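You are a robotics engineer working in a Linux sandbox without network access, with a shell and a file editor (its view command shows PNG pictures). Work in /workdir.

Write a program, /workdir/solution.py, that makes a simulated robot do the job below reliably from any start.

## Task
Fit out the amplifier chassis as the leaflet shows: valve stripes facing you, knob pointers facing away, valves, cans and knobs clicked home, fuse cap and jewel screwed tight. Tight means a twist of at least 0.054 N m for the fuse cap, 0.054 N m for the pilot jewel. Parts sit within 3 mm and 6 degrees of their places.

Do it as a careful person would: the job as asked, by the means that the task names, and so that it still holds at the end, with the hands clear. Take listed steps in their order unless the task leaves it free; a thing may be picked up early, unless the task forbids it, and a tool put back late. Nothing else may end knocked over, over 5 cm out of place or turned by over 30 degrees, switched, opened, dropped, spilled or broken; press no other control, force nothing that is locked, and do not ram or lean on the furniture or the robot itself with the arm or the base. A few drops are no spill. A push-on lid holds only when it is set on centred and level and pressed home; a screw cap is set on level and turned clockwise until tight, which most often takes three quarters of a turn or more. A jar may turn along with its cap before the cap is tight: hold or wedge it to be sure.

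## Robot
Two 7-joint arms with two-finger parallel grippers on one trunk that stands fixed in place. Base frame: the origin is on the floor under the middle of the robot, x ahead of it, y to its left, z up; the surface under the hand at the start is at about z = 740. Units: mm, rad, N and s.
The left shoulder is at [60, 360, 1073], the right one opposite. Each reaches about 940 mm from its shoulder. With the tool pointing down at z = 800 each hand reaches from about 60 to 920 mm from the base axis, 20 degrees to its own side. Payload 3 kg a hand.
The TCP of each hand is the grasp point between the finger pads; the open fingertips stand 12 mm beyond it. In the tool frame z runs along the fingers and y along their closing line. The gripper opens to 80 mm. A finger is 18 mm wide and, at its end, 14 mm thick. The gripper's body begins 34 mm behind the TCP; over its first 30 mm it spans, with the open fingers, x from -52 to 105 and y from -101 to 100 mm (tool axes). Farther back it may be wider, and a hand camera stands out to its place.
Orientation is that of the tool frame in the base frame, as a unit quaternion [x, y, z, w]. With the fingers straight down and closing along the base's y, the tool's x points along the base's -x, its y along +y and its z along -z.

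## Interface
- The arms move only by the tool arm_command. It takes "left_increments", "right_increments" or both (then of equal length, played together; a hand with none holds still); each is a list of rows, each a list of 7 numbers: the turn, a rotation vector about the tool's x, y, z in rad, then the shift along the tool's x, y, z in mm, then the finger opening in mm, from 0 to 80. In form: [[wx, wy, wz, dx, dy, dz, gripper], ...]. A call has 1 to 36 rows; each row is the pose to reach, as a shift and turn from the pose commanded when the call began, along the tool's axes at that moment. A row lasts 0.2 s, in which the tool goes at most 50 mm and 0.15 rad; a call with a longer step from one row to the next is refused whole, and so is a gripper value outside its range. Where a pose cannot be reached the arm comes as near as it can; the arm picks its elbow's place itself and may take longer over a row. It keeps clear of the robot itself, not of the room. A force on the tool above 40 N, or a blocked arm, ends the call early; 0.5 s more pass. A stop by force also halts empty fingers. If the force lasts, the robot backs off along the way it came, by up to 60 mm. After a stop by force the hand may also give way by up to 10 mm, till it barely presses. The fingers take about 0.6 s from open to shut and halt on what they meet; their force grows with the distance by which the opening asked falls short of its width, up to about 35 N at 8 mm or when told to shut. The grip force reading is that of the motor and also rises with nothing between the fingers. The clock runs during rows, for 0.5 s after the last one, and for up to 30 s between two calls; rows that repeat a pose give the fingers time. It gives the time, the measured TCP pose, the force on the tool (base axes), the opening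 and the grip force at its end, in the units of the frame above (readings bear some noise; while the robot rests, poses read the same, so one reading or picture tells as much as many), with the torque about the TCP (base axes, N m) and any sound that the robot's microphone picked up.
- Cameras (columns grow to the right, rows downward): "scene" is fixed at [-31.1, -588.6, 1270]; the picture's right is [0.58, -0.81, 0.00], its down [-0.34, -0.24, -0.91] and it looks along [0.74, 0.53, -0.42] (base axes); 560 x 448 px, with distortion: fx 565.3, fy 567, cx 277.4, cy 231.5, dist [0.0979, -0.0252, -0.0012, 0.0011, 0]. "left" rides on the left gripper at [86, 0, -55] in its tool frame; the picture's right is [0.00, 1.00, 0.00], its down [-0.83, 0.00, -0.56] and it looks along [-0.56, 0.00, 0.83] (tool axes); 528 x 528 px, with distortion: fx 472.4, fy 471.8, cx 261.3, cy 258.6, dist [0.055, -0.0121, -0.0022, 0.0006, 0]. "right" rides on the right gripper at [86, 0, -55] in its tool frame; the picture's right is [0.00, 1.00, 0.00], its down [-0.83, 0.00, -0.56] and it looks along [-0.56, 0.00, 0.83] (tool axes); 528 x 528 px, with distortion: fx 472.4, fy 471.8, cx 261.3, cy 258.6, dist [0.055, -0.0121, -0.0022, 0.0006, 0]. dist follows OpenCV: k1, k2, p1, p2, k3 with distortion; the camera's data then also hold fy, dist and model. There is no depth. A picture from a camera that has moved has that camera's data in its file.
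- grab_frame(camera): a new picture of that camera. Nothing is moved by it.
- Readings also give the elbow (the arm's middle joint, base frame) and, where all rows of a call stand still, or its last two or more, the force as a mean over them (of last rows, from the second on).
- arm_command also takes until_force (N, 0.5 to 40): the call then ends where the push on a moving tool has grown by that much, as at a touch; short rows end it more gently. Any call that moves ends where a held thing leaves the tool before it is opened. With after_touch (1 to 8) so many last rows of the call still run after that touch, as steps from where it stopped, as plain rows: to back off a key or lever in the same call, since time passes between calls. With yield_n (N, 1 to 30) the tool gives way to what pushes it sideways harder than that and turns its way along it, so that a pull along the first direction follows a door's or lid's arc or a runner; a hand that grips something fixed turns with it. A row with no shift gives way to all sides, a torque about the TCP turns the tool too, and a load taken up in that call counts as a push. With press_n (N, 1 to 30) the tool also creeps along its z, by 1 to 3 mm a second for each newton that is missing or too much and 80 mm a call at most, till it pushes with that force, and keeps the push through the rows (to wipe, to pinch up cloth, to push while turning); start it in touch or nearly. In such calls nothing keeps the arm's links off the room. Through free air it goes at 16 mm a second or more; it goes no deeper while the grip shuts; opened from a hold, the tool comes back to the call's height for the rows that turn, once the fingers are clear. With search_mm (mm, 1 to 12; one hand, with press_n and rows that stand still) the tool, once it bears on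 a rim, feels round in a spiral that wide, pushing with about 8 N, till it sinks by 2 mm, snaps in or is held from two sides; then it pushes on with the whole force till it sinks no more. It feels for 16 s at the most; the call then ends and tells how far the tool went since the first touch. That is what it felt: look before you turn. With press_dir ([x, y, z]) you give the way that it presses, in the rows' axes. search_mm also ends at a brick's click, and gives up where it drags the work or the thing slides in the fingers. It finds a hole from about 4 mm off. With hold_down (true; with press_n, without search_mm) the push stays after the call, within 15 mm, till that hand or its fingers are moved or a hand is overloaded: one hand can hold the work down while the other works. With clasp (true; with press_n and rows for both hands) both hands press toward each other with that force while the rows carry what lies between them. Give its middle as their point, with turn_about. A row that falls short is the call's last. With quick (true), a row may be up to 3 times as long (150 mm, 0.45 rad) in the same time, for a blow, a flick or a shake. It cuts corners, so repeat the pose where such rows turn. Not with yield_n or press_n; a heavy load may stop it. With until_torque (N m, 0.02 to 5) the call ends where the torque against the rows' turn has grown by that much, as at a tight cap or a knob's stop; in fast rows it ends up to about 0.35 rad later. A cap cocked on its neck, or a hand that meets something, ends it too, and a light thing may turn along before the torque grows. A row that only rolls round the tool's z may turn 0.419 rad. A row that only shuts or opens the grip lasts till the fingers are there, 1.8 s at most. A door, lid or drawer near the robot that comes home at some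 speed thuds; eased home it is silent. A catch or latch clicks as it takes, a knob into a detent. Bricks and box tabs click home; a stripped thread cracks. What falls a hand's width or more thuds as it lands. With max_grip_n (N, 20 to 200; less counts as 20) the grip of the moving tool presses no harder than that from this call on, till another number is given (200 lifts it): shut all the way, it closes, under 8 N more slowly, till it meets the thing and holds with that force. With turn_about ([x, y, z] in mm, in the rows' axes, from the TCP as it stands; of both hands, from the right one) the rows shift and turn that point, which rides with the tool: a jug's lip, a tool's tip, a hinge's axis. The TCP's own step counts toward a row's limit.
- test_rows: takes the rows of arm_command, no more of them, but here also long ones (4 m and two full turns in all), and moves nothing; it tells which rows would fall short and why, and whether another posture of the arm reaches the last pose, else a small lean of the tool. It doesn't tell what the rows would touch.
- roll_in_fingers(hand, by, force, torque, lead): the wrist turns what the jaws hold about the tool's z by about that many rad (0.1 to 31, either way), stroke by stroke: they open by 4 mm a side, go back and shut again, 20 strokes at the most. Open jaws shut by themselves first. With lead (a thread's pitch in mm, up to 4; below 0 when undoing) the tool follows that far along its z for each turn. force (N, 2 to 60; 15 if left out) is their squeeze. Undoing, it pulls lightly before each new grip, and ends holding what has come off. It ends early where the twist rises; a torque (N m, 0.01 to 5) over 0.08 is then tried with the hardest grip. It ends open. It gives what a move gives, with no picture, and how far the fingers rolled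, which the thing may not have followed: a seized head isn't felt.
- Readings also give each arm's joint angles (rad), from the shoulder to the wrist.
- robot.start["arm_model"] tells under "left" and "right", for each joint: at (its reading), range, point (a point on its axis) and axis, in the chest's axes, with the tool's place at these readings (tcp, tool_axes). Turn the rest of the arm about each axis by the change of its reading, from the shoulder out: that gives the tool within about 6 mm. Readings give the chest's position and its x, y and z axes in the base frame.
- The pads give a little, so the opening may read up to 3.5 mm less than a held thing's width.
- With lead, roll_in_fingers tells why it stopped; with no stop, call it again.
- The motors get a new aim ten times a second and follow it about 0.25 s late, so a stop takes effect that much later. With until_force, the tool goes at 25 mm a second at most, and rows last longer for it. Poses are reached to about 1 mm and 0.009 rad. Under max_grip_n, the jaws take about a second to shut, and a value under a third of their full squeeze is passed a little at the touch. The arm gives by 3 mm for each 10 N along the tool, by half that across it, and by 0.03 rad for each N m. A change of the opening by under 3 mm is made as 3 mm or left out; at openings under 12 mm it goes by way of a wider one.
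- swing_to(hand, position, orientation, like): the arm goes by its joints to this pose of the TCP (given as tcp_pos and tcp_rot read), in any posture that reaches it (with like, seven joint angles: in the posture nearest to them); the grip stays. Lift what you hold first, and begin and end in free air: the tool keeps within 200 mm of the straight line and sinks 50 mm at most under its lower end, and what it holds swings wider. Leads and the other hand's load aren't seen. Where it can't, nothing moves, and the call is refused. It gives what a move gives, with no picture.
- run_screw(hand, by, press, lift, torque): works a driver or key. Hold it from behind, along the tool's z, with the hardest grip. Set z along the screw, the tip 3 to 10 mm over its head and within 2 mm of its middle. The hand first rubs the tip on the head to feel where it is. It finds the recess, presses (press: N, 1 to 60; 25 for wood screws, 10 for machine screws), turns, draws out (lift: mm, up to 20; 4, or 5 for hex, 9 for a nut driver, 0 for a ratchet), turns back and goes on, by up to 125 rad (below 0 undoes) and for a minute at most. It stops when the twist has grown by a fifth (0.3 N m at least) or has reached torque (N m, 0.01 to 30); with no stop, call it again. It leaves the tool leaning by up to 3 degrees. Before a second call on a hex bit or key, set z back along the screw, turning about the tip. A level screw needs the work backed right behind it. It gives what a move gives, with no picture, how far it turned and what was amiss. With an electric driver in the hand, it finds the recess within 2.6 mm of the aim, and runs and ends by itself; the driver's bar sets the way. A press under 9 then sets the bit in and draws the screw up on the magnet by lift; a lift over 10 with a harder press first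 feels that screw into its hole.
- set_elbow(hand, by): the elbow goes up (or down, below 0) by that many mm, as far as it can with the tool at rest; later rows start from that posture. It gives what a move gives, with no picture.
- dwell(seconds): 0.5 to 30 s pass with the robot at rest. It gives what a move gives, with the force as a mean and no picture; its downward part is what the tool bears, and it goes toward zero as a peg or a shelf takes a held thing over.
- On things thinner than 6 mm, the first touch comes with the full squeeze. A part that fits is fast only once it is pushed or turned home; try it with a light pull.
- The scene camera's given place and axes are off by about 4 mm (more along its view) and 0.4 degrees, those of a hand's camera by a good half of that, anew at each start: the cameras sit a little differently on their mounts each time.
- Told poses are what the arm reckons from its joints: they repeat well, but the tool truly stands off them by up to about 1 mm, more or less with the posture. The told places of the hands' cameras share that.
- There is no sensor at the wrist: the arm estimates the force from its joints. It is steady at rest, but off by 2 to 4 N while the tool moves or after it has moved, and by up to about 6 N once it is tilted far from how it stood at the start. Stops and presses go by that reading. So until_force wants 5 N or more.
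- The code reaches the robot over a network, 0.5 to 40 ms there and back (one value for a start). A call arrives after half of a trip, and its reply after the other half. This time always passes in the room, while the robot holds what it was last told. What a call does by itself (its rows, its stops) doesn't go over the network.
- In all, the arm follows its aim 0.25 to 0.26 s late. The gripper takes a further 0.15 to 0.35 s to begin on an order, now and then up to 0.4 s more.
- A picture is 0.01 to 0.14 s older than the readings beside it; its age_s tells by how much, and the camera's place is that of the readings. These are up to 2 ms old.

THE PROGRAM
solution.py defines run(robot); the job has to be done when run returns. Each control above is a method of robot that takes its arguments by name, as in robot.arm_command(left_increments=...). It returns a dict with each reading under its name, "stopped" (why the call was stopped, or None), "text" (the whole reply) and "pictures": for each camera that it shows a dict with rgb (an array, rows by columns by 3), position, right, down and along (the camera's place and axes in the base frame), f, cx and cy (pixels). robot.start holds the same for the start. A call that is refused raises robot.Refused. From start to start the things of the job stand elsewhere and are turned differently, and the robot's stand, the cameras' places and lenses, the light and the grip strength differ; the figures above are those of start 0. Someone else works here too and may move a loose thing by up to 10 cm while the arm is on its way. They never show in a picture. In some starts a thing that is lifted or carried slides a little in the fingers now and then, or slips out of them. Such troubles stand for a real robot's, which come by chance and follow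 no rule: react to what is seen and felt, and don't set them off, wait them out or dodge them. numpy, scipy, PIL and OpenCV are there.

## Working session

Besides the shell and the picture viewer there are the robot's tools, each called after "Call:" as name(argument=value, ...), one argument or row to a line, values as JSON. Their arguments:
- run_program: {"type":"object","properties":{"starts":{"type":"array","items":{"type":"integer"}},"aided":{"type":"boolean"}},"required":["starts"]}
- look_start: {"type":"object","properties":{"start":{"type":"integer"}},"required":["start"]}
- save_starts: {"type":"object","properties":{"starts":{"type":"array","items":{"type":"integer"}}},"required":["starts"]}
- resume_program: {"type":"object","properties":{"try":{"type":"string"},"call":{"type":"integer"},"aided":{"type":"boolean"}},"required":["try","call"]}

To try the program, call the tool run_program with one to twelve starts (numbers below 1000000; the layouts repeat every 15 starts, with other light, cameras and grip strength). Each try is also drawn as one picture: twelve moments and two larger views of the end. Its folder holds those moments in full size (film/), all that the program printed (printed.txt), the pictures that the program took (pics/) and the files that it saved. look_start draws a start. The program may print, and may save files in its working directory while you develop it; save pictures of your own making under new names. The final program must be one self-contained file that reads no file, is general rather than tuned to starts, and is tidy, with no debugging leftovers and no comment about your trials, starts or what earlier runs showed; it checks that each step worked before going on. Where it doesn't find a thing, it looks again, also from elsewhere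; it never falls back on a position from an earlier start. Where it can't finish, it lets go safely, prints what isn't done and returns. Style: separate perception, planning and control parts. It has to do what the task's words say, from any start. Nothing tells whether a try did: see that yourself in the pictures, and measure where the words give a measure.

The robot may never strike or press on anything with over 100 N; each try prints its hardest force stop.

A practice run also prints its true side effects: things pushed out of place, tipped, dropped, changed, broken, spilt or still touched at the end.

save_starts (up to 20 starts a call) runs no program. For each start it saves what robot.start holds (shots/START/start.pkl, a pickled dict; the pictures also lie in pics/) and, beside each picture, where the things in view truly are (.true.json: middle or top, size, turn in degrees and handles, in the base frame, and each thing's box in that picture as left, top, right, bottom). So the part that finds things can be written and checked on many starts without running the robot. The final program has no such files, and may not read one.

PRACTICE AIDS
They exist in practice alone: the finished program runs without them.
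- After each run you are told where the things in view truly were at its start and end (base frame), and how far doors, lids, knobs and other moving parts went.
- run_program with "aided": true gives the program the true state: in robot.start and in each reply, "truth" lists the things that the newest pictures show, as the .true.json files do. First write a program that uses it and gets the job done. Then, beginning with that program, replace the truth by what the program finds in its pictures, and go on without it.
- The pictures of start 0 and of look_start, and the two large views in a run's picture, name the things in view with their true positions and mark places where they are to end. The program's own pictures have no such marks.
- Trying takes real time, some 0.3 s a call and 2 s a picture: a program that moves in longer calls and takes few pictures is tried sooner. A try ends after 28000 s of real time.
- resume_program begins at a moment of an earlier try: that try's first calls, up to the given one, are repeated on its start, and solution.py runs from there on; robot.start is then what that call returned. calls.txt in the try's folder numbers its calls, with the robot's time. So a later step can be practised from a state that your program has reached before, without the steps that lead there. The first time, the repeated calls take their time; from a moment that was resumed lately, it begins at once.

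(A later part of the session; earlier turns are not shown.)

```bash
cd /workdir/dev; cat src/38_scene.py src/40_planning.py
```

```text
# =============================================================================
# Perception: what is known of the bench
# =============================================================================

@dataclass(eq=False)
class Part:
    """A part at a pose or, while it is held, at a grip (its pose in the tool frame)."""
    kind: Kind
    pose: np.ndarray
    grip: np.ndarray = None
    marked: bool = False        # whether its mark has been seen; if not, +x is where it most likely is
    unseen: np.ndarray = field(default_factory=lambda: np.ones(len(AZIMUTHS), bool))

    def solids(self, pose=None):
        return [solid.at(self.pose if pose is None else pose) for solid in self.kind.body]

    @property
    def middle(self):
        return apply(self.pose, self.kind.middle)

    def roll(self, degrees):
        self.pose = self.pose @ turn(Z, degrees)
        self.grip = None if self.grip is None else self.grip @ turn(Z, degrees)
        self.unseen = np.roll(self.unseen, -int(round(degrees)))

    def read_mark(self, views):
        """Turns the part's frame to its mark if the views show it, and tells whether they do."""
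        if self.kind not in MARKED:
            return False
        found = [(find_pointer if self.kind is KNOB else find_stripe)(self.pose, view) for view in views]
        azimuth, squarely, _ = max(found, key=lambda f: f[1])
        examined = np.any([f[2] for f in found], 0)
        if azimuth is not None:
            self.marked, self.unseen = True, abs(wrap(AZIMUTHS - azimuth)) < 20
            self.roll(azimuth)
            return True
        self.unseen &= ~examined
        if not self.unseen.any():
            self.marked, self.unseen = False, ~examined
        if not self.marked and self.unseen.any() and not self.unseen.all():
            depth = ndimage.distance_transform_edt(np.tile(self.unseen, 3))[len(AZIMUTHS):-len(AZIMUTHS)]
            self.roll(AZIMUTHS[depth.argmax()])
        return False


class Scene:
    """The loose parts, the fitted ones and the clutter."""

    BEYOND = [Solid.box((362, -1500, -110), (600, 1500, 400))] + [
        Solid.box((TABLE_EDGE, side * 600, -110), (600, side * 1500, 20)) for side in (-1, 1)]

    def __init__(self):
        self.loose, self.fitted, self.clutter = [], {}, Clutter()

    def installed(self):
        return [solid for part in self.fitted.values() for solid in part.solids()]

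    def obstacles(self, *without):
        loose = [solid for part in self.loose if part not in without for solid in part.solids()]
        return FIXTURES + self.BEYOND + self.clutter.footprints + self.installed() + loose

    def around(self, seat):
        """The obstacles to a hand at a seat: all but what the part goes on to."""
        return [solid for solid in self.obstacles() if length(origin(solid.pose)[:2] - origin(seat.pose)[:2]) > 1]

    def outstanding(self, kind):
        return sum(seat.kind is kind and seat not in self.fitted for seat in SEATS)

    def missing(self):
        """How many parts are neither fitted nor known to lie somewhere."""
        return len(SEATS) - len(self.fitted) - len(self.loose)

    def update(self, views, survey=False):
        """Takes in what the views show: finds anew the parts that they cover and keeps the rest."""
        def covered(part):
            spine = apply(part.pose, np.linspace(0.1, 0.9, 5)[:, None] * Z * part.kind.length) + Z * part.kind.width / 3
            return survey or max(view.shows(spine).mean() for view in views) > 0.9

        expected = [part for part in self.loose if covered(part)]
        kept = [part for part in self.loose if part not in expected]
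        colours = [Colours(view) for view in views]
        for colour in colours:
            colour.explain([solid for part in kept for solid in part.solids()] + self.installed())
        counts = {kind: self.outstanding(kind) for kind in KINDS}
        sightings = find_parts(colours, counts, expected, survey)
        fresh = [Part(sighting.kind, sighting.pose) for sighting in sightings]
        fresh = [part for part in fresh if covered(part) and all(overlap(part, other) < 11 for other in kept)]
        for kind in KINDS:
            surplus = sum(part.kind is kind for part in fresh + kept) - counts[kind]
            for _ in range(surplus):
                newcomers = [p for p in fresh if p.kind is kind]
                kept.remove(min((p for p in kept if p.kind is kind), key=lambda p: min(length(p.middle - n.middle) for n in newcomers)))
        self.loose = kept + fresh
        self.clutter.update(colours, self.loose)
        return fresh

# =============================================================================
# Planning: the arms
# =============================================================================

class Chain:
    """Kinematics of one arm."""

    MARGIN = np.array([0.15, 0.15, 0.15, 0.05, 0.15, 0.12, 0.10])
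    STRAIGHT_ELBOW = 0.7

    def __init__(self, model, chest):
        self.home = np.array(model["at"], float)
        self.low, self.high = np.array(model["range"], float).T + [self.MARGIN, -self.MARGIN]
        self.low[3] = self.STRAIGHT_ELBOW
        self.points = apply(chest, np.array(model["point"], float))
        self.axes = unit(np.array(model["axis"], float) @ chest[:3, :3].T)
        self.tool = chest @ frame(rotation(rotation_vector(np.array(model["tool_axes"], float).T)), model["tcp"])

    def forward(self, joints):
        """Tool poses, and a point on and the direction of each joint axis, for rows of joint angles."""
        carried, points, axes = np.eye(4)[None].repeat(len(joints), 0), [], []
        for point, direction, angle in zip(self.points, self.axes, (joints - self.home).T):
            points.append(apply(carried, point))
            axes.append(carried[:, :3, :3] @ direction)
            turned = rotation(angle[:, None] * direction)
            carried = carried @ frame(turned, point - turned @ point)
        return carried @ self.tool, np.stack(points, 1), np.stack(axes, 1)

    def solve(self, goals, seed, steps=24, rewind=True):
        """Joint angles for tool poses, and which of them are in reach.

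        With rewind the wrist may be unwound by a whole turn to stay in its range."""
        joints = np.broadcast_to(seed, (len(goals), 7)).copy()
        for step in range(steps + 1):
            tools, points, axes = self.forward(joints)
            error = np.c_[(origin(goals) - origin(tools)) / 300, rotation_vector(goals @ inverse(tools))]
            if step == steps:
                break
            jacobian = np.concatenate([np.cross(axes, origin(tools)[:, None] - points) / 300, axes], 2)
            span = (2 * joints - self.low - self.high) / (self.high - self.low)
            relax = -0.3 * span ** 5 * [1, 1, 1, 0, 1, 1, 0]
            relax[:, 2] += 0.15 * (0.6 * joints[:, 0] - joints[:, 2])
            relax *= step < steps - 4
            rest = error - np.einsum("nji,nj->ni", jacobian, relax)
            normal = np.einsum("nji,njk->nik", jacobian, jacobian) + 1e-3 * np.eye(6)
            move = relax + (jacobian @ np.linalg.solve(normal, rest[..., None]))[..., 0]
            joints += move / np.maximum(abs(move).max(1, keepdims=True) / 0.5, 1)
            joints[:, :6] = np.clip(joints[:, :6], self.low[:6], self.high[:6])
        if rewind:
            middle = (self.low[6] + self.high[6]) / 2
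            joints[:, 6] = middle + np.radians(wrap(np.degrees(joints[:, 6] - middle)))
        reached = (length(error[:, :3]) < 0.3 / 300) & (length(error[:, 3:]) < 0.004)
        return joints, reached & (joints[:, 6] > self.low[6]) & (joints[:, 6] < self.high[6])

    @staticmethod
    def untwisted(joints):
        """Of the two sets of shoulder angles that give the same posture, the one whose first angle is the smaller."""
        if abs(joints[0]) < np.pi / 2:
            return joints
        first, third = np.radians(wrap(np.degrees(joints[[0, 2]]) + 180))
        return np.r_[first, -joints[1], third, joints[3:]]

    def strain(self, joints):
        """A cost that grows as joints come near their limits."""
        return np.sum(((2 * joints - self.low - self.high) / (self.high - self.low)) ** 8, -1)

    def links(self, joints):
        """Centres of spheres of LINK_RADIUS that cover the wrist and the forearm."""
        points = self.forward(joints)[1]
        fractions = np.linspace(0, 1, 6)[:, None]
        return points[:, None, 5] + fractions * (points[:, None, 3] - points[:, None, 5])


LINK_RADIUS = 68.0


@cache
def finger_points(opening):
    return np.concatenate([solid.surface(5 if solid.half[0] < 9.5 else 9) for solid in fingers(opening)])


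def hand_points(opening):
    return np.r_[HAND_POINTS, finger_points(round(opening))]


def clearance(poses, points, solids, reach=40.0):
    """For each pose, the least distance (up to reach) of the points that it carries from the solids."""
    return cloud_clearance(apply(poses, points), solids, reach)


def cloud_clearance(clouds, solids, reach=40.0):
    least = np.full(len(clouds), reach)
    if not len(clouds):
        return least
    low, high = clouds.min(1), clouds.max(1)
    for solid in solids:
        extent = abs(solid.pose[:3, :3]) @ solid.half + reach
        near = np.all((low < origin(solid.pose) + extent) & (high > origin(solid.pose) - extent), axis=1)
        if near.any():
            least[near] = np.minimum(least[near], solid.distance(clouds[near]).min(1))
    return least


def travel_paths(chain, start, joints, goal, goal_joints):
    """Ways from start to goal, the shortest first, each as closely spaced poses and joint guesses."""
    direct = max(abs(goal_joints - joints).max() / 0.08, gap(start, goal)[0] / 15, 1)
    fractions = np.linspace(0, 1, int(np.ceil(direct)) + 1)
    guesses = joints + fractions[:, None] * (goal_joints - joints)
    swung = chain.forward(guesses)[0]
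    swung = swung @ blend(inverse(swung[0]) @ start, inverse(swung[-1]) @ goal, fractions)
    straight = frame(swung[:, :3, :3], origin(blend(start, goal, fractions)))
    yield straight, guesses
    yield swung, guesses
    top = max(origin(start)[2], origin(goal)[2])
    for rise, back in ((0, 0), (40, 0), (90, 0), (40, 70), (150, 0), (100, 120), (220, 60)):
        for middle in (straight, swung):
            raised = shift(-back, 0, np.maximum(top + rise - origin(middle)[:, 2], 0)) @ middle
            up = blend(start, raised[0], np.linspace(0, 1, int(gap(start, raised[0])[0] / 15) + 2)[:-1])
            down = blend(raised[-1], goal, np.linspace(0, 1, int(gap(goal, raised[-1])[0] / 15) + 2)[1:])
            yield np.r_[up, raised, down], np.r_[[joints] * len(up), guesses, [goal_joints] * len(down)]


def paced(path, speed, turn_speed):
    """The poses of a path after its first, respaced to one for each row of a command (speeds are per row)."""
    distances, angles = gap(path[:-1], path[1:])
    clock = np.r_[0, np.cumsum(np.maximum(np.maximum(distances / speed, angles / turn_speed), 1e-6))]
    ticks = np.linspace(0, clock[-1], int(np.ceil(clock[-1])) + 1)[1:]
    index = np.clip(np.searchsorted(clock, ticks) - 1, 0, len(path) - 2)
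    return blend(path[index], path[index + 1], (ticks - clock[index]) / np.diff(clock)[index])


def plan_looks(arm, target, distance, tilt, azimuth, roll, obstacles):
    """Tool poses whose camera looks at a target, about as wished, and what each falls short of the wish.

    The camera leans from the vertical towards the azimuth; its roll is free if None."""
    farther, steeper, aside, rolled = grid((1, 1.25, 1.6), (0, -12, -25, 10), (0, -25, 25, -55, 55), np.arange(-180, 180, 45))
    lean = turn(Z, azimuth + aside) @ turn(Y, tilt + steeper) @ turn(Z, (roll or 0) + rolled - azimuth - aside)
    cameras = shift(*target) @ lean @ shift(z=distance * farther) @ frame_along(-Z, Y, np.zeros(3))
    cost = 4 * (farther - 1) + abs(steeper) / 12 + abs(aside) / 25 + (roll is not None) * abs(rolled) / 30
    screens = [solid for solid in obstacles if isinstance(solid, Solid) and solid.distance(np.array([target]))[0] > 0]
    for point in target + circle(10, np.array([0, 120, 240])):
        cost += 2 * np.any([solid.blocks(point, origin(cameras)) for solid in screens], 0)
    tools = cameras @ inverse(arm.mount)
    clear = clearance(tools, moving_points(arm), obstacles, 25) > 20
    return tools[clear], cost[clear]


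def grasp_poses(stations, pitches, rolls):
    """Tool poses in a part's frame, the pads closing across its axis at the given heights.

    At pitch 0 the fingers come from the top, at 90 from the side with the camera towards the
    bottom.  At roll 0 the camera (or the whole hand, when pitched) is on the side of the mark."""
    return shift(z=stations) @ turn(Z, rolls) @ turn(Y, pitches) @ FLIP @ shift(z=-PAD_MIDDLE)


def hand_solids(tool, opening):
    return [solid.at(tool) for solid in HAND_BODY + fingers(opening)]


def link_solids(chain, joints):
    wrist, *_, elbow = chain.links(joints[None])[0]
    half = length(elbow - wrist) / 2 + LINK_RADIUS * 0.8
    return [Solid(frame_along(elbow - wrist, X, (wrist + elbow) / 2), (LINK_RADIUS, LINK_RADIUS, half), True)]


def arm_solids(arm):
    """What an arm takes up as it stands, with the part that it holds."""
    load = arm.part.solids(arm.pose @ arm.part.grip) if arm.part else []
    return hand_solids(arm.pose, arm.opening) + link_solids(arm.chain, arm.joints) + load


def moving_points(arm):
    """Points of a hand and of the part that it holds, in the tool frame."""
    if arm.part is None:
        return hand_points(arm.jaws)
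    return np.r_[hand_points(arm.part.kind.width), apply(arm.part.grip, arm.part.kind.points)]


def postures(arm, goals, obstacles):
    """Joint angles for tool poses, and their cost: infinite if out of reach or if a link would touch."""
    joints, reached = arm.chain.solve(goals, arm.joints)
    if not reached.all():
        second, found = arm.chain.solve(goals[~reached], arm.chain.home)
        joints[~reached], reached[~reached] = second, found
    reached &= cloud_clearance(arm.chain.links(joints), obstacles, LINK_RADIUS + 20) > LINK_RADIUS + 5
    cost = arm.chain.strain(joints) + 0.25 * abs(joints - arm.joints).max(1)
    return joints, np.where(reached, cost, np.inf)


def plan_travel(arm, goal, goal_joints, obstacles):
    """A path to the goal that keeps clear of the obstacles, if possible well clear, and the room along it; or None."""
    points, narrow = moving_points(arm), None
    ends = clearance(np.array([arm.pose, goal]), points, obstacles)[:, None] - 1.5
    for path, guesses in travel_paths(arm.chain, arm.pose, arm.joints, goal, goal_joints):
        room, from_ends = clearance(path, points, obstacles), np.array([gap(end, path)[0] for end in (arm.pose, goal)])
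        wide, passable = (np.all(room > np.minimum(most, (ends + slope * from_ends).min(0))) for most, slope in ((12, 0.15), (5, 0.02)))
        if not (wide or passable and not narrow):
            continue
        joints, reached = arm.chain.solve(path, guesses, 12, rewind=False)
        links = cloud_clearance(arm.chain.links(joints), obstacles, LINK_RADIUS + 1)
        if reached[2:].all() and abs(np.diff(joints[1:, 3:], axis=0)).max(initial=0) < 0.45 and np.all(links[2:] > LINK_RADIUS - 5):
            if wide:
                return path, room
            narrow = path, room
    return narrow


def meeting_poses(holder, guest, visit):
    """Poses for a part at which its holder and the visiting hand both point inwards and down."""
    ways = {holder.side: axis(inverse(holder.part.grip)), guest.side: axis(visit)}
    across = unit(ways["right"] - ways["left"])
    opposed = angle_between(ways["right"], ways["left"]) > 150
    upright = frame_along(across, X if opposed else ways["right"] + ways["left"], np.zeros(3))
    level = frame_along(Y, -Z, np.zeros(3)) @ inverse(upright)
    pitches = np.arange(0, 360, 60) if opposed else (0, 30, 60)
    x, y, z, yaw, lean, pitch = grid([-110], [-40], (110, 160, 230), (-25, 0, 25), (-25, 0, 25), pitches)
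    y = y + 0.5 * origin(holder.base)[1] + 40
    middle = (origin(visit) * Z + origin(inverse(holder.part.grip)) * Z) / 2
    poses = shift(x, y, z) @ turn(Z, yaw) @ turn(X, lean) @ turn(Y, -pitch) @ level @ shift(*-middle)
    return poses, z / 100 + (abs(yaw) + abs(lean)) / 100


def plan_meetings(holder, guest, visit, standoff, opening, obstacles):
    """Tool poses for both hands, the best pair first, from which the guest can visit the held part."""
    poses, cost = meeting_poses(holder, guest, visit)
    poses = np.r_[poses, [holder.pose @ holder.part.grip]]
    cost = np.r_[cost, origin(poses[-1])[2] / 100 - 1.5]
    holds, visits = poses @ inverse(holder.part.grip), poses @ visit
    hold_joints, hold_cost = postures(holder, holds, obstacles)
    visit_joints, visit_cost = postures(guest, visits, obstacles)
    wait_joints, wait_cost = postures(guest, visits @ shift(z=-standoff), obstacles)
    smooth = abs(wait_joints - visit_joints).max(1) < 0.7
    smooth &= holder.chain.solve(holds @ shift(z=-standoff), hold_joints, 10, False)[1]
    cost = np.where(smooth, cost + hold_cost + visit_cost + 0.2 * wait_cost, np.inf)
    for i in np.argsort(cost)[:np.isfinite(cost).sum()]:
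        links = guest.chain.links(visit_joints[i:i + 1])
        if (clearance(holds[i:i + 1], moving_points(holder), obstacles)[0] > 15
                and clearance(visits[i:i + 1], hand_points(opening), obstacles)[0] > 15
                and cloud_clearance(links, link_solids(holder.chain, hold_joints[i]), 200)[0] > LINK_RADIUS + 15):
            yield holds[i], visits[i] @ shift(z=-standoff)
```

```bash
cd /workdir/dev; cat src/42_grasps.py src/44_moves.py
```

```text
# =============================================================================
# Planning: grasps
# =============================================================================

STANDOFF = 50.0
PLAY = 12.0             # by how much the jaws are wider than a part when they come or go


def hand_room(tools, opening, obstacles, enough=12.0, floor=0.0):
    """Clearance of a hand at tool poses, its body needing more than its fingers; exact only above the floor."""
    room = clearance(tools, finger_points(round(opening)), obstacles, enough)
    left = room > floor
    room[left] = np.minimum(room[left], clearance(tools[left], HAND_POINTS, obstacles, enough + 1) - 1)
    return room


def approach_room(tools, opening, obstacles, enough=12.0, floor=0.0):
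    """Clearance of a hand on its straight way in to tool poses."""
    room = np.full(len(tools), enough)
    for back in (0, 10, 22, 36, STANDOFF):
        left = room > floor
        room[left] = np.minimum(room[left], hand_room(tools[left] @ shift(z=-back), opening, obstacles, enough, floor))
    return room


def outside_hand(kind, grasps):
    return grasps[clearance(grasps, HAND_POINTS, kind.body) > 4]


@cache
def final_grasps(kind):
    """Grasps in which a part can be fitted, and the hand's camera sees its mark."""
    if kind is KNOB:
        return grasp_poses(*grid([kind.crown], (0, 12, 20, 28), np.arange(0, 360, 30)))
    rolls = (0, -12, 12, -30, 30) if kind in MARKED else np.arange(0, 360, 30)
    return grasp_poses(*grid([kind.crown], [0], rolls))


def is_final(kind, grasp):
    """Whether a grasp is near enough to a final one."""
    station = apply(grasp, Z * PAD_MIDDLE)[2] - kind.crown
    pitch, roll = np.degrees(np.arctan2([-grasp[2, 0], grasp[0, 1]], [-grasp[2, 2], -grasp[1, 1]]))
    return -12 < station < 8 and -15 < pitch < (36 if kind is KNOB else 15) and (kind.family != "valve" or abs(roll) < 40)


def plan_seating(arm, seat, grip, obstacles, floor=0.5):
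    """The tool pose that best puts a part so gripped on its seat, and how far it can be screwed from there; or None."""
    yaws = np.zeros(1) if seat.kind in MARKED else np.arange(360.0, 0.0, -5.0)
    tools = seat.pose @ turn(Z, yaws) @ inverse(grip)
    room = hand_room(tools, seat.kind.width + 8, obstacles, 8)
    if room.max() < floor or not is_final(seat.kind, inverse(grip)):
        return None
    joints, strain = postures(arm, tools, obstacles)
    usable = (room > floor) & arm.chain.solve(shift(z=seat.entry + 25) @ tools, joints, 10, False)[1]
    costs = np.where(usable, strain + 5 / np.maximum(room, floor), np.inf)
    for stroke in (120, 90, 60, 30) if seat.fastening == SCREWED else (0,):
        window = (np.arange(len(yaws))[:, None] + np.arange(stroke // 5 + 1)) % len(yaws)
        smooth = abs(np.diff(joints[window], axis=1)).max((1, 2), initial=0) < 0.5
        worst = np.where(smooth, costs[window].max(1), np.inf)
        if worst.min() < (4 if stroke > 30 else np.inf):
            return tools[worst.argmin()], stroke
    return None


def share_part(kind, held, visits):
    """Clearance between a hand that holds a part and then leaves, and another that comes to each of some grasps."""
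    opening = kind.width + PLAY
    room = approach_room(visits, opening, hand_solids(held, opening), floor=2)
    for back in (20, STANDOFF):
        left = room > 2
        room[left] = np.minimum(room[left], hand_room(visits[left], opening, hand_solids(held @ shift(z=-back), opening), floor=2))
    return room


@cache
def relay_grasps(kind):
    """Grasps in which a long part is passed on (the final ones first), and which pairs of them go together."""
    rolls, foot = np.arange(0, 360, 45), kind.waists[0]
    others = [grasp_poses(*grid([kind.crown], [0], rolls)), grasp_poses(*grid([foot], (90, 135, 180), rolls))]
    grasps = np.concatenate([final_grasps(kind), outside_hand(kind, np.concatenate(others))])
    return grasps, np.array([share_part(kind, grasp, grasps) > 3 for grasp in grasps])


class Routes:
    """For one seat: which final grasps each arm can use, and how many handovers other grasps are from them."""

    def __init__(self, arms, seat, obstacles):
        self.kind, finals = seat.kind, final_grasps(seat.kind)
        tried = finals if seat.kind in MARKED else finals[:1]
        self.usable = {arm.side: np.resize([bool(plan_seating(arm, seat, inverse(grasp), obstacles, 2)) for grasp in tried], len(finals))
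                       for arm in arms}
        self.by_hand = seat.kind.length > 60
        if self.by_hand:
            self.grasps, pairs = relay_grasps(seat.kind)
            self.steps = {side: np.r_[np.where(usable, 0.0, np.inf), np.full(len(self.grasps) - len(finals), np.inf)]
                          for side, usable in self.usable.items()}
            for side, other in [("left", "right"), ("right", "left")] * 3:
                self.steps[side] = np.minimum(self.steps[side], 1 + np.where(pairs, self.steps[other], np.inf).min(1))

    def visits(self, guest, held):
        """Grasps for the guest to take over a held part, the best first, and the handovers that they cost."""
        room = share_part(self.kind, held, self.grasps)
        cost = np.where(room > 3, 1 + self.steps[guest.side] + 1 / np.maximum(room, 3), np.inf) + np.arange(len(room)) / 1000
        order = np.argsort(cost)[:np.isfinite(cost).sum()]
        return self.grasps[order], cost[order]

    def effort(self, arm, guest, part, grasp):
        """Roughly how many changes of grip lie between picking a part in this grasp and fitting it."""
        known, nearest = part.marked or self.kind not in MARKED, gap(final_grasps(self.kind), grasp)[1].argmin()
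        if known and is_final(self.kind, grasp) and self.usable[arm.side][nearest]:
            return 0.0
        if not self.by_hand:
            return 1.5 + max(angle_between(axis(grasp), -Z) - 28, 0) / 22
        guesses = [0] if known else (0, 50, -50)
        return np.mean([min(self.visits(guest, turn(Z, -guess) @ grasp)[1].min(initial=9), 9) for guess in guesses])


def pick_grasps(part):
    """Grasps from above for a part as it lies or stands, and how much less sure each is than the best."""
    kind = part.kind
    up = inverse(part.pose)[:3, :3] @ Z
    facing_up = np.degrees(np.arctan2(up[1], up[0]))
    if kind.family == "small":
        pitches, backs = (12, 20, 28, 36, 44, 52, 62, 75, 90, 105, 120), (0, 2.5, 5.5)
    else:
        pitches, backs = (30, 45, 60, 75, 90, 105, 120, 135), (0, 3, 5.5)
    if stands(part.pose):
        rolls = np.arange(0, 360, 30 if kind.family == "small" else 15)
        stations, pitches = [kind.crown, kind.crown + 5, *[w for w in kind.waists if w > 40]], [0, *pitches[:4]]
    else:
        rolls, stations = facing_up + np.arange(-40, 41, 10), kind.waists
    station, pitch, roll, back, mirrored = grid(stations, pitches, rolls, backs, (0, 1))
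    grasps = grasp_poses(station, pitch * (1 - 2 * mirrored), roll + 180 * mirrored) @ shift(z=-back)
    lean = angle_between(axis(part.pose @ grasps), -Z)
    sideways = np.degrees(np.arcsin(np.clip(abs((part.pose @ grasps)[:, 2, 1]), 0, 1)))
    overhang = np.maximum(abs(station - kind.length / 2) - (kind.length / 2 - 14), 0) * (kind.length > 60)
    doubt = back / 3.5 + (lean / 50) ** 2 + sideways / 25 + overhang / 6 + 0.8 * (stands(part.pose) & (station > kind.crown))
    keep = (lean < 62) & ~((pitch == 0) & (mirrored == 1))
    keep[keep] = clearance(grasps[keep], HAND_POINTS, kind.body) > 4
    return grasps[keep], doubt[keep]


@dataclass
class Pick:
    arm: object
    part: Part
    grasp: np.ndarray
    opening: float
    cost: float
    effort: float


def clear_grasps(part, obstacles):
    """The grasps for which the hand has room, the surest first, with their openings and costs."""
    grasps, doubt = pick_grasps(part)
    tools = part.pose @ grasps
    ground = [solid for solid in obstacles if solid in (TABLE, MAT)]
    others = [solid for solid in obstacles if solid not in ground and solid.distance(part.middle[None])[0] < 330]
    shuts = clearance(tools, finger_points(round(part.kind.width)), others, 1) > 0
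    costs, openings = np.full(len(grasps), np.inf), np.zeros(len(grasps))
    for play in (14, 9, 5):
        opening, left = part.kind.width + play, np.flatnonzero(shuts & (costs > doubt + 6 / (play / 2)))
        above = hand_room(tools[left], opening, ground, 4)
        left, above = left[above > 0.3], above[above > 0.3]
        room = np.minimum(approach_room(tools[left], opening, others, 7, 0.5), play / 2)
        cost = np.where(room > 0.5, doubt[left] + 6 / np.maximum(room, 0.5) + 1 / (above + 0.5), np.inf)
        better = cost < costs[left]
        costs[left[better]], openings[left[better]] = cost[better], opening
    order = np.argsort(costs)[:np.isfinite(costs).sum()]
    return grasps[order], openings[order], costs[order]


def plan_pick(arms, part, obstacles, effort, avoid=()):
    """The best way for either arm to pick a part up, or None."""
    grasps, openings, costs = (column[:250] for column in clear_grasps(part, obstacles))
    if not len(grasps):
        return None
    tools, best = part.pose @ grasps, None
    for failed in avoid:
        distances, angles = gap(failed, tools)
        costs = costs + 3 * np.exp(-(distances / 10) ** 2 - (angles / 20) ** 2)
    for arm, guest in (arms, arms[::-1]):
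        joints, strain = postures(arm, tools, obstacles)
        strain[~arm.chain.solve(tools @ shift(z=-STANDOFF), joints, 10, False)[1]] = np.inf
        total = costs + 0.6 * strain
        for i in np.argsort(total)[:60 if part.kind.length > 60 else None]:
            if total[i] < (best.cost if best else np.inf):
                changes = effort(arm, guest, part, grasps[i])
                if best is None or total[i] + 1.2 * changes < best.cost:
                    best = Pick(arm, part, grasps[i], openings[i], total[i] + 1.2 * changes, changes)
    return best


# =============================================================================
# Planning: dragging and setting down
# =============================================================================

def inset(points, level):
    """How far points lie inside the outline of what has its top at this level."""
    support = min(SUPPORTS, key=lambda solid: abs(origin(solid.pose)[2] + solid.half[2] - level))
    return (support.half[:2] - abs(points - origin(support.pose))[..., :2]).min(-1)


def free_drags(part, obstacles):
    """Moves (along and across its axis) that a part can make on the ground, the shortest first, and their frame."""
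    about = frame_along(Z, axis(part.pose), part.middle)
    distances, level, moves = np.arange(0.0, 110.0, 4.0), ground_level(part.middle), []
    for direction in circle(1, np.arange(0, 360, 30)):
        steps = distances[:, None] * (about[:3, :3] @ direction)
        room = clearance(shift(*(steps + 2.5 * Z).T) @ part.pose, part.kind.points, obstacles, 5)
        inside = inset(part.middle + steps, level)
        free = np.logical_and.accumulate((room > min(room[0], 0) - 1.5) & (inside > min(inside[0], 18) - 1))
        moves += [distances[i] * direction for i in (3, 5, 8, 11, 15, 20, 26) if free[i]]
    return sorted(moves, key=lambda move: length(move * [1, 1.6, 0])), about


def plan_drag(arms, part, obstacles):
    """How to drag a part with the shut fingers to where it can be picked: an arm and tool poses, or None.

    Across its axis the part rolls, and goes half as far as the fingers: so it is moved only a little at a time."""
    moves, about = free_drags(part, obstacles)
    best_cost, best = np.inf, None
    for move in moves:
        cost = length(move) / 25
        if cost > best_cost - 1.5:
            break
        cost += clear_grasps(Part(part.kind, shift(*about[:3, :3] @ move) @ part.pose), obstacles)[2].min(initial=np.inf)
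        if cost < best_cost:
            stroke = plan_drag_stroke(arms, part, about, move * min(1, 13 / max(abs(move[1]), 1e-6)), obstacles)
            best_cost, best = (cost, stroke) if stroke else (best_cost, best)
    return best


def plan_drag_stroke(arms, part, about, move, obstacles):
    """The arm that best drags a part by this move, and its poses at the start and at the end; or None."""
    offset, yaw, lean = grid(np.array([0, -0.25, 0.25]) * part.kind.length, np.arange(0, 360, 15), (0, -20, 20))
    spots = apply(part.pose, part.kind.middle + offset[:, None] * Z) + Z * part.kind.width / 2 - about[:3, 1] * move[1] / 2
    starts = shift(*spots.T) @ turn(Z, yaw) @ turn(Y, lean) @ FLIP @ shift(z=-12)
    travel = about[:3, :3] @ (move * [1, 2, 0])
    room = np.min([hand_room(shift(*travel * done) @ starts, 0, obstacles) for done in np.linspace(0, 1, 5)], 0)
    cost = 12 / np.maximum(room, 0.1) + abs(offset) / 15 + abs(lean) / 20
    best_cost, best, starts, cost = np.inf, None, starts[room > 2], cost[room > 2]
    for arm in arms if len(starts) else ():
        joints, strain = postures(arm, starts, obstacles)
        total = np.where(arm.chain.solve(shift(*travel) @ starts, joints, 10, False)[1], cost + strain, np.inf)
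        if total.min() < best_cost:
            best_cost, best = total.min(), (arm, starts[total.argmin()], shift(*travel) @ starts[total.argmin()])
    return best


def resting_poses(part, obstacles):
    """Ways to leave the held part, the handiest first: upright if the grip allows it, lying, or with one end raised.

    Each is a stack of poses in the open, with their costs."""
    kind, tool = part.kind, inverse(part.grip)
    spots = np.stack(grid(np.arange(-140, 161, 20), np.arange(-340, 341, 20), [MAT_LEVEL]), -1)
    room = cloud_clearance(spots[:, None] + 12 * Z, [solid for solid in obstacles if solid not in (TABLE, MAT)], 110)
    room = np.minimum(room, 0.8 * (spots[:, 0] - TABLE_EDGE))

    def spread(attitude, size):
        index, yaw = grid(np.flatnonzero(room > size / 2 + 14), np.arange(0, 360, 30))
        return shift(*spots[index.astype(int)].T) @ turn(Z, yaw) @ attitude, 60 / room[index.astype(int)]

    if angle_between(axis(tool), -Z) < 58:
        holders = holder_poses(kind)
        holders = holders[clearance(shift(z=18) @ holders, kind.points, obstacles) > 1] if len(holders) else None
        if holders is None:
            yield spread(np.eye(4), kind.width)
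        elif len(holders):
            yield (holders[:, None] @ turn(Z, np.arange(0, 360, 30))).reshape(-1, 4, 4), np.zeros(12 * len(holders))
    lying = inverse(frame_along((0.3 * tool[:3, 0] - axis(tool)) * [1, 1, 0], Z, kind.middle))
    for tilt in (0, 12, 24):
        tilted = turn(Y, tilt * np.sign(axis(tool)[2])) @ lying
        yield spread(shift(z=-kind.lowest_line(tilted)[:, 2].min()) @ tilted, kind.length)


def plan_set_down(arm, arms, obstacles, effort):
    """The pose at which the held part is best left to be picked up again (if effort is given), or None."""
    part, others = arm.part, [solid for solid in obstacles if solid not in (TABLE, MAT)]
    for poses, costs in resting_poses(part, obstacles):
        tools = poses @ inverse(part.grip)
        clear = clearance(tools, hand_points(part.kind.width + PLAY), [MAT], 2) > 0.3
        clear[clear] = approach_room(tools[clear], part.kind.width + PLAY, others, floor=5) > 5
        if clear.any():
            costs = costs[clear] + postures(arm, tools[clear], obstacles)[1]
            if np.isfinite(costs).any():
                return best_to_pick(part, poses[clear], costs, arms, obstacles, effort) if effort else poses[clear][costs.argmin()]
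    return None


def best_to_pick(part, poses, costs, arms, obstacles, effort):
    """Of some cheap and unlike poses for a part, the one from which it is best picked up again."""
    best_cost, best = np.inf, None
    for _ in range(8):
        i = costs.argmin()
        if not np.isfinite(costs[i]) or best_cost < 4:
            break
        pick = plan_pick(arms, Part(part.kind, poses[i], marked=part.marked), obstacles, effort)
        total = pick.cost + 2 * pick.effort if pick else 50
        if total < best_cost:
            best_cost, best = total, poses[i]
        distances, angles = gap(poses[i], poses)
        costs = np.where((distances < 120) & (angles < 50), np.inf, costs)
    return best
```

```bash
cd /workdir/dev; cat src/50_control.py src/55_bench.py
```

```text
# =============================================================================
# Control: one arm
# =============================================================================

class Trouble(Exception):
    """A step did not work out."""


class Lost(Trouble):
    """A part is not where it was thought to be."""


class Arm:
    """One arm with its gripper and camera."""

    MOST_ROWS = 36
    GIVE = 0.35         # mm by which the arm gives way to each newton along the tool

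    def __init__(self, robot, side):
        self.robot, self.side, self.reading = robot, side, robot.start
        self.base, self.jaws, self.mount, self.mat_tone = np.eye(4), WIDE_OPEN, CAMERA, None
        self.chain, self.part, self.sounds = None, None, []
        self.reckon_from(np.eye(4))

    def reckon_from(self, place):
        """Makes this pose the origin of all poses that the arm takes and tells."""
        start = self.robot.start
        self.base = inverse(place) @ self.base
        chest = frame(np.array(start["chest axes"], float).T, start["chest position"])
        self.chain = Chain(start["arm_model"][self.side], self.base @ chest)

    def read(self, name):
        return np.array(self.reading[f"{self.side}_{name}"], float)

    @property
    def pose(self):
        return self.base @ frame(Rotation.from_quat(self.read("tcp_rot")).as_matrix(), self.read("tcp_pos"))

    @property
    def joints(self):
        return Chain.untwisted(self.read("joint angles"))

    @property
    def opening(self):
        return float(self.read("opening"))

    @property
    def force(self):
        return self.base[:3, :3] @ self.read("force")

    def command(self, poses, **options):
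        """Sends one row for each pose; tells whether all of them ran."""
        for first in range(0, len(poses), self.MOST_ROWS):
            chunk = poses[first:first + self.MOST_ROWS]
            steps = inverse(self.pose) @ chunk
            rows = np.c_[rotation_vector(steps), origin(steps), np.full(len(chunk), self.jaws)]
            try:
                self.reading = self.robot.arm_command(**{f"{self.side}_increments": rows.tolist()}, **options)
            except self.robot.Refused as refusal:
                raise Trouble(f"a move of the {self.side} arm was refused: {refusal}") from refusal
            self.sounds += [line for line in self.reading["text"].splitlines() if line.startswith("heard")]
            if self.part and not self.jaws and self.opening < 2.5:
                kind, self.part = self.part.kind, None
                raise Lost(f"the {kind.name} left the {self.side} hand")
            distance, angle = gap(chunk[-1], self.pose)
            if self.reading["stopped"] or distance > 12 or angle > 4:
                return False
        return True

    def follow(self, path, speed=40.0, turn_speed=7.0, **options):
        """Goes through the poses of a path after its first, which is about where the tool is."""
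        return self.command(paced(np.r_[[self.pose], path[1:]], speed, turn_speed), **options)

    def move(self, goal, speed=40.0, turn_speed=7.0, **options):
        return self.follow(np.array([self.pose, goal]), speed, turn_speed, **options)

    def reach(self, goal, speed=15.0, within=0.25):
        """Moves to a pose in free air, and trims what is left over."""
        for _ in range(3):
            distance, angle = gap(self.pose, goal)
            if (distance < within and angle < within) or not self.move(goal, speed, 5.0):
                break
        return gap(self.pose, goal)[0] < 2.5

    def feel(self, goal, force, speed=5.0):
        """Moves towards a pose until something is in the way, and tells how far short of it that was."""
        for _ in range(4):
            before = gap(self.pose, goal)[0]
            if self.move(goal, speed, until_force=force) or before - gap(self.pose, goal)[0] < 1.0:
                break
        return gap(self.pose, goal)[0]

    def stay(self, rows=1, **options):
        return self.command(np.array([self.pose] * rows), **options)

    def set_jaws(self, opening, **options):
        self.jaws = float(min(opening, WIDE_OPEN))
        self.stay(**options)

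    def press(self, force, path=None, **options):
        """Pushes straight down, standing or along a path, and then takes the load off again."""
        self.command(np.array([self.pose] * 8) if path is None else path, press_n=force, press_dir=(-self.pose[2, :3]).tolist(), **options)
        print('   pressing', self.force, np.round(self.read("wrist_torque"), 2).tolist())  #D
        self.move(shift(z=self.GIVE * np.clip(self.force[2], 0, force)) @ self.pose, 2.5, until_force=5)

    def picture(self):
        return self.robot.grab_frame(camera=self.side)["pictures"][self.side]


# =============================================================================
# Control: moving about the bench and looking at it
# =============================================================================

class Bench:
    """Both arms, and what they know of the things in front of them."""

    PARKS = {"left": shift(380, 560, 1050) @ turn(Y, 180), "right": shift(380, -480, 1050) @ turn(Y, 180)}
    UNEXPLORED = [Solid.box((200, -2000, 0), (2000, 2000, 900)), Solid.box((640, -2000, 0), (2000, 2000, 1030))]
    OVERVIEWS = [(610, 60), (520, -80), (520, 200), (700, 200), (700, -80)]
    SURVEY = {"right": [(-150, -90), (-110, -310), (0, -340), (110, -310)],
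              "left": [(-150, 110), (-110, 350), (10, 380), (120, 320)]}

    def __init__(self, robot):
        self.arms = [Arm(robot, side) for side in ("right", "left")]
        self.scene = None

    def other(self, arm):
        return self.arms[arm is self.arms[0]]

    def obstacles(self, arm, *without):
        return (self.scene.obstacles(*without) if self.scene else self.UNEXPLORED) + arm_solids(self.other(arm))

    def travel(self, arm, goals, costs=0.0, detour=True):
        """Takes a hand to the best of some poses to which there is a way, if need be by way of its parking place."""
        obstacles, goals = self.obstacles(arm), np.reshape(goals, (-1, 4, 4))
        for _ in range(3 if len(goals) else 0):
            joints, effort = postures(arm, goals, obstacles)
            order = np.argsort(effort + costs)[:min(np.isfinite(effort).sum(), 6)]
            way = next(filter(None, (plan_travel(arm, goals[i], joints[i], obstacles) for i in order)), None)
            if way:
                path, room = way
                room = ndimage.minimum_filter1d(room, 3)[1:]
                if arm.follow(path, np.clip(1.3 * room, 7, 40), np.clip(0.4 * room, 3, 7)):
                    return
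                print('travel short', arm.side, np.round(gap(path[-1], arm.pose)), np.round(arm.joints, 2).tolist())  #D
                if arm.reading["stopped"]:
                    raise Trouble(f"the {arm.side} arm was stopped on its way")
            if len(order) and detour and not self.parked(arm):
                print('detour', arm.side)  #D
                self.park(arm)
            elif not way:
                break
        raise Trouble(f"the {arm.side} arm has no way to go")

    def parked(self, arm):
        return gap(arm.pose, arm.base @ self.PARKS[arm.side])[0] < 70

    def park(self, arm):
        if not self.parked(arm):
            yaws, rises = grid((0, -45, 45, -90, 90), (0, 60))
            places = shift(z=rises) @ arm.base @ self.PARKS[arm.side] @ turn(Z, yaws)
            self.travel(arm, places, abs(yaws) / 60 + rises / 60, detour=False)

    def view(self, arm):
        hands = [solid.at(arm.pose) for solid in fingers(arm.opening)]
        other = self.other(arm)
        hands += hand_solids(other.pose, other.opening) + link_solids(other.chain, other.joints)
        return View(arm.picture(), arm.pose, arm.mount, hands, CHASSIS if self.scene else (), arm.mat_tone)

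    def look(self, arm, target, distance, tilt=0.0, azimuth=180.0, roll=None, without=()):
        """A view of a target from about the wished side, in a list that is empty if the arm cannot get there."""
        goals, costs = plan_looks(arm, np.array(target, float), distance, tilt, azimuth, roll, self.obstacles(arm, *without))
        try:
            self.travel(arm, goals, costs)
        except Trouble:
            return []
        return [self.view(arm)]

    def find_chassis(self):
        """Makes the chassis the origin of all poses."""
        for arm, around in itertools.product(self.arms, self.OVERVIEWS):
            self.park(self.other(arm))
            for view in self.look(arm, (*around, TABLE_HEIGHT - TABLE_LEVEL), 450, 20, roll=0):
                chassis = find_chassis(view, around)
                if chassis is not None:
                    for each in self.arms:
                        each.reckon_from(chassis)
                    self.scene = Scene()
                    return
        raise Trouble("the chassis is nowhere to be seen")

    def calibrate(self, arm):
        """Measures where the arm's camera sits on its hand, and where the chassis stands for this arm."""
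        own = 1 if arm.side == "left" else -1
        angles = [(34, 180, 0), (34, 230, 50), (34, 130, -50), (8, 180, 0), (25, 180 - own * 90, -own * 90),
                  (12, 180 - own * 20, 180), (48, 180 - own * 20, -own * 20)]
        views = []
        for distance in (270, 320):
            for angle in angles:
                views += self.look(arm, (30, 20, SOCKET_TOP + 1), distance, *angle)
            found = calibrate(views, np.eye(4))
            if found:
                arm.mount = found[0]
                return arm.reckon_from(found[1])
        raise Trouble(f"the {arm.side} camera could not be calibrated")

    def survey_views(self, arm, tilt=0.0):
        self.park(self.other(arm))
        views = [view for spot in self.SURVEY[arm.side] for view in self.look(arm, (*spot, MAT_LEVEL + 1), 370, tilt)]
        if views and arm.mat_tone is None:
            arm.mat_tone = measure_mat_tone(views)
        for view in views:
            view.mat_tone = arm.mat_tone
        return views

    def explore(self):
        """Finds the chassis, calibrates both arms on it, and finds the parts."""
        self.find_chassis()
        views = []
        for arm in self.arms:
            self.park(self.other(arm))
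            self.calibrate(arm)
            views += self.survey_views(arm)
        self.scene.update(views, survey=True)

    def survey(self, tilt):
        self.scene.update([view for arm in self.arms for view in self.survey_views(arm, tilt)], survey=True)

    def inspect(self, arm, part):
        """Looks closely at a part from two sides, and returns it as it is then found."""
        self.park(self.other(arm))
        along = 90.0 if stands(part.pose) else heading(frame_along(Z, axis(part.pose), part.middle))
        side = along + (90 if part.kind.family == "valve" or stands(part.pose) else 0)
        distance = 140 + 0.4 * part.kind.length
        views = [view for azimuth in (side, side + 180) for view in self.look(arm, part.middle + 6 * Z, distance, 35, azimuth, without=[part])]
        if not views:
            raise Trouble(f"the {part.kind.name} cannot be looked at")
        found = [fresh for fresh in self.scene.update(views) if fresh.kind is part.kind]
        if not found:
            found = self.look_around(arm, part)
        nearest = min(found, key=lambda fresh: length(fresh.middle - part.middle))
        if length(nearest.middle - part.middle) > 25:
            raise Trouble(f"the {part.kind.name} has been moved")
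        nearest.read_mark(views)
        return nearest

    def look_around(self, arm, part):
        """Searches the surroundings of the place where a part was."""
        views = [view for azimuth in (130, 230) for view in self.look(arm, part.middle + 6 * Z, 320, 15, azimuth)]
        found = [fresh for fresh in self.scene.update(views) if fresh.kind is part.kind]
        if not found:
            raise Lost(f"the {part.kind.name} is not where it was")
        return found
```

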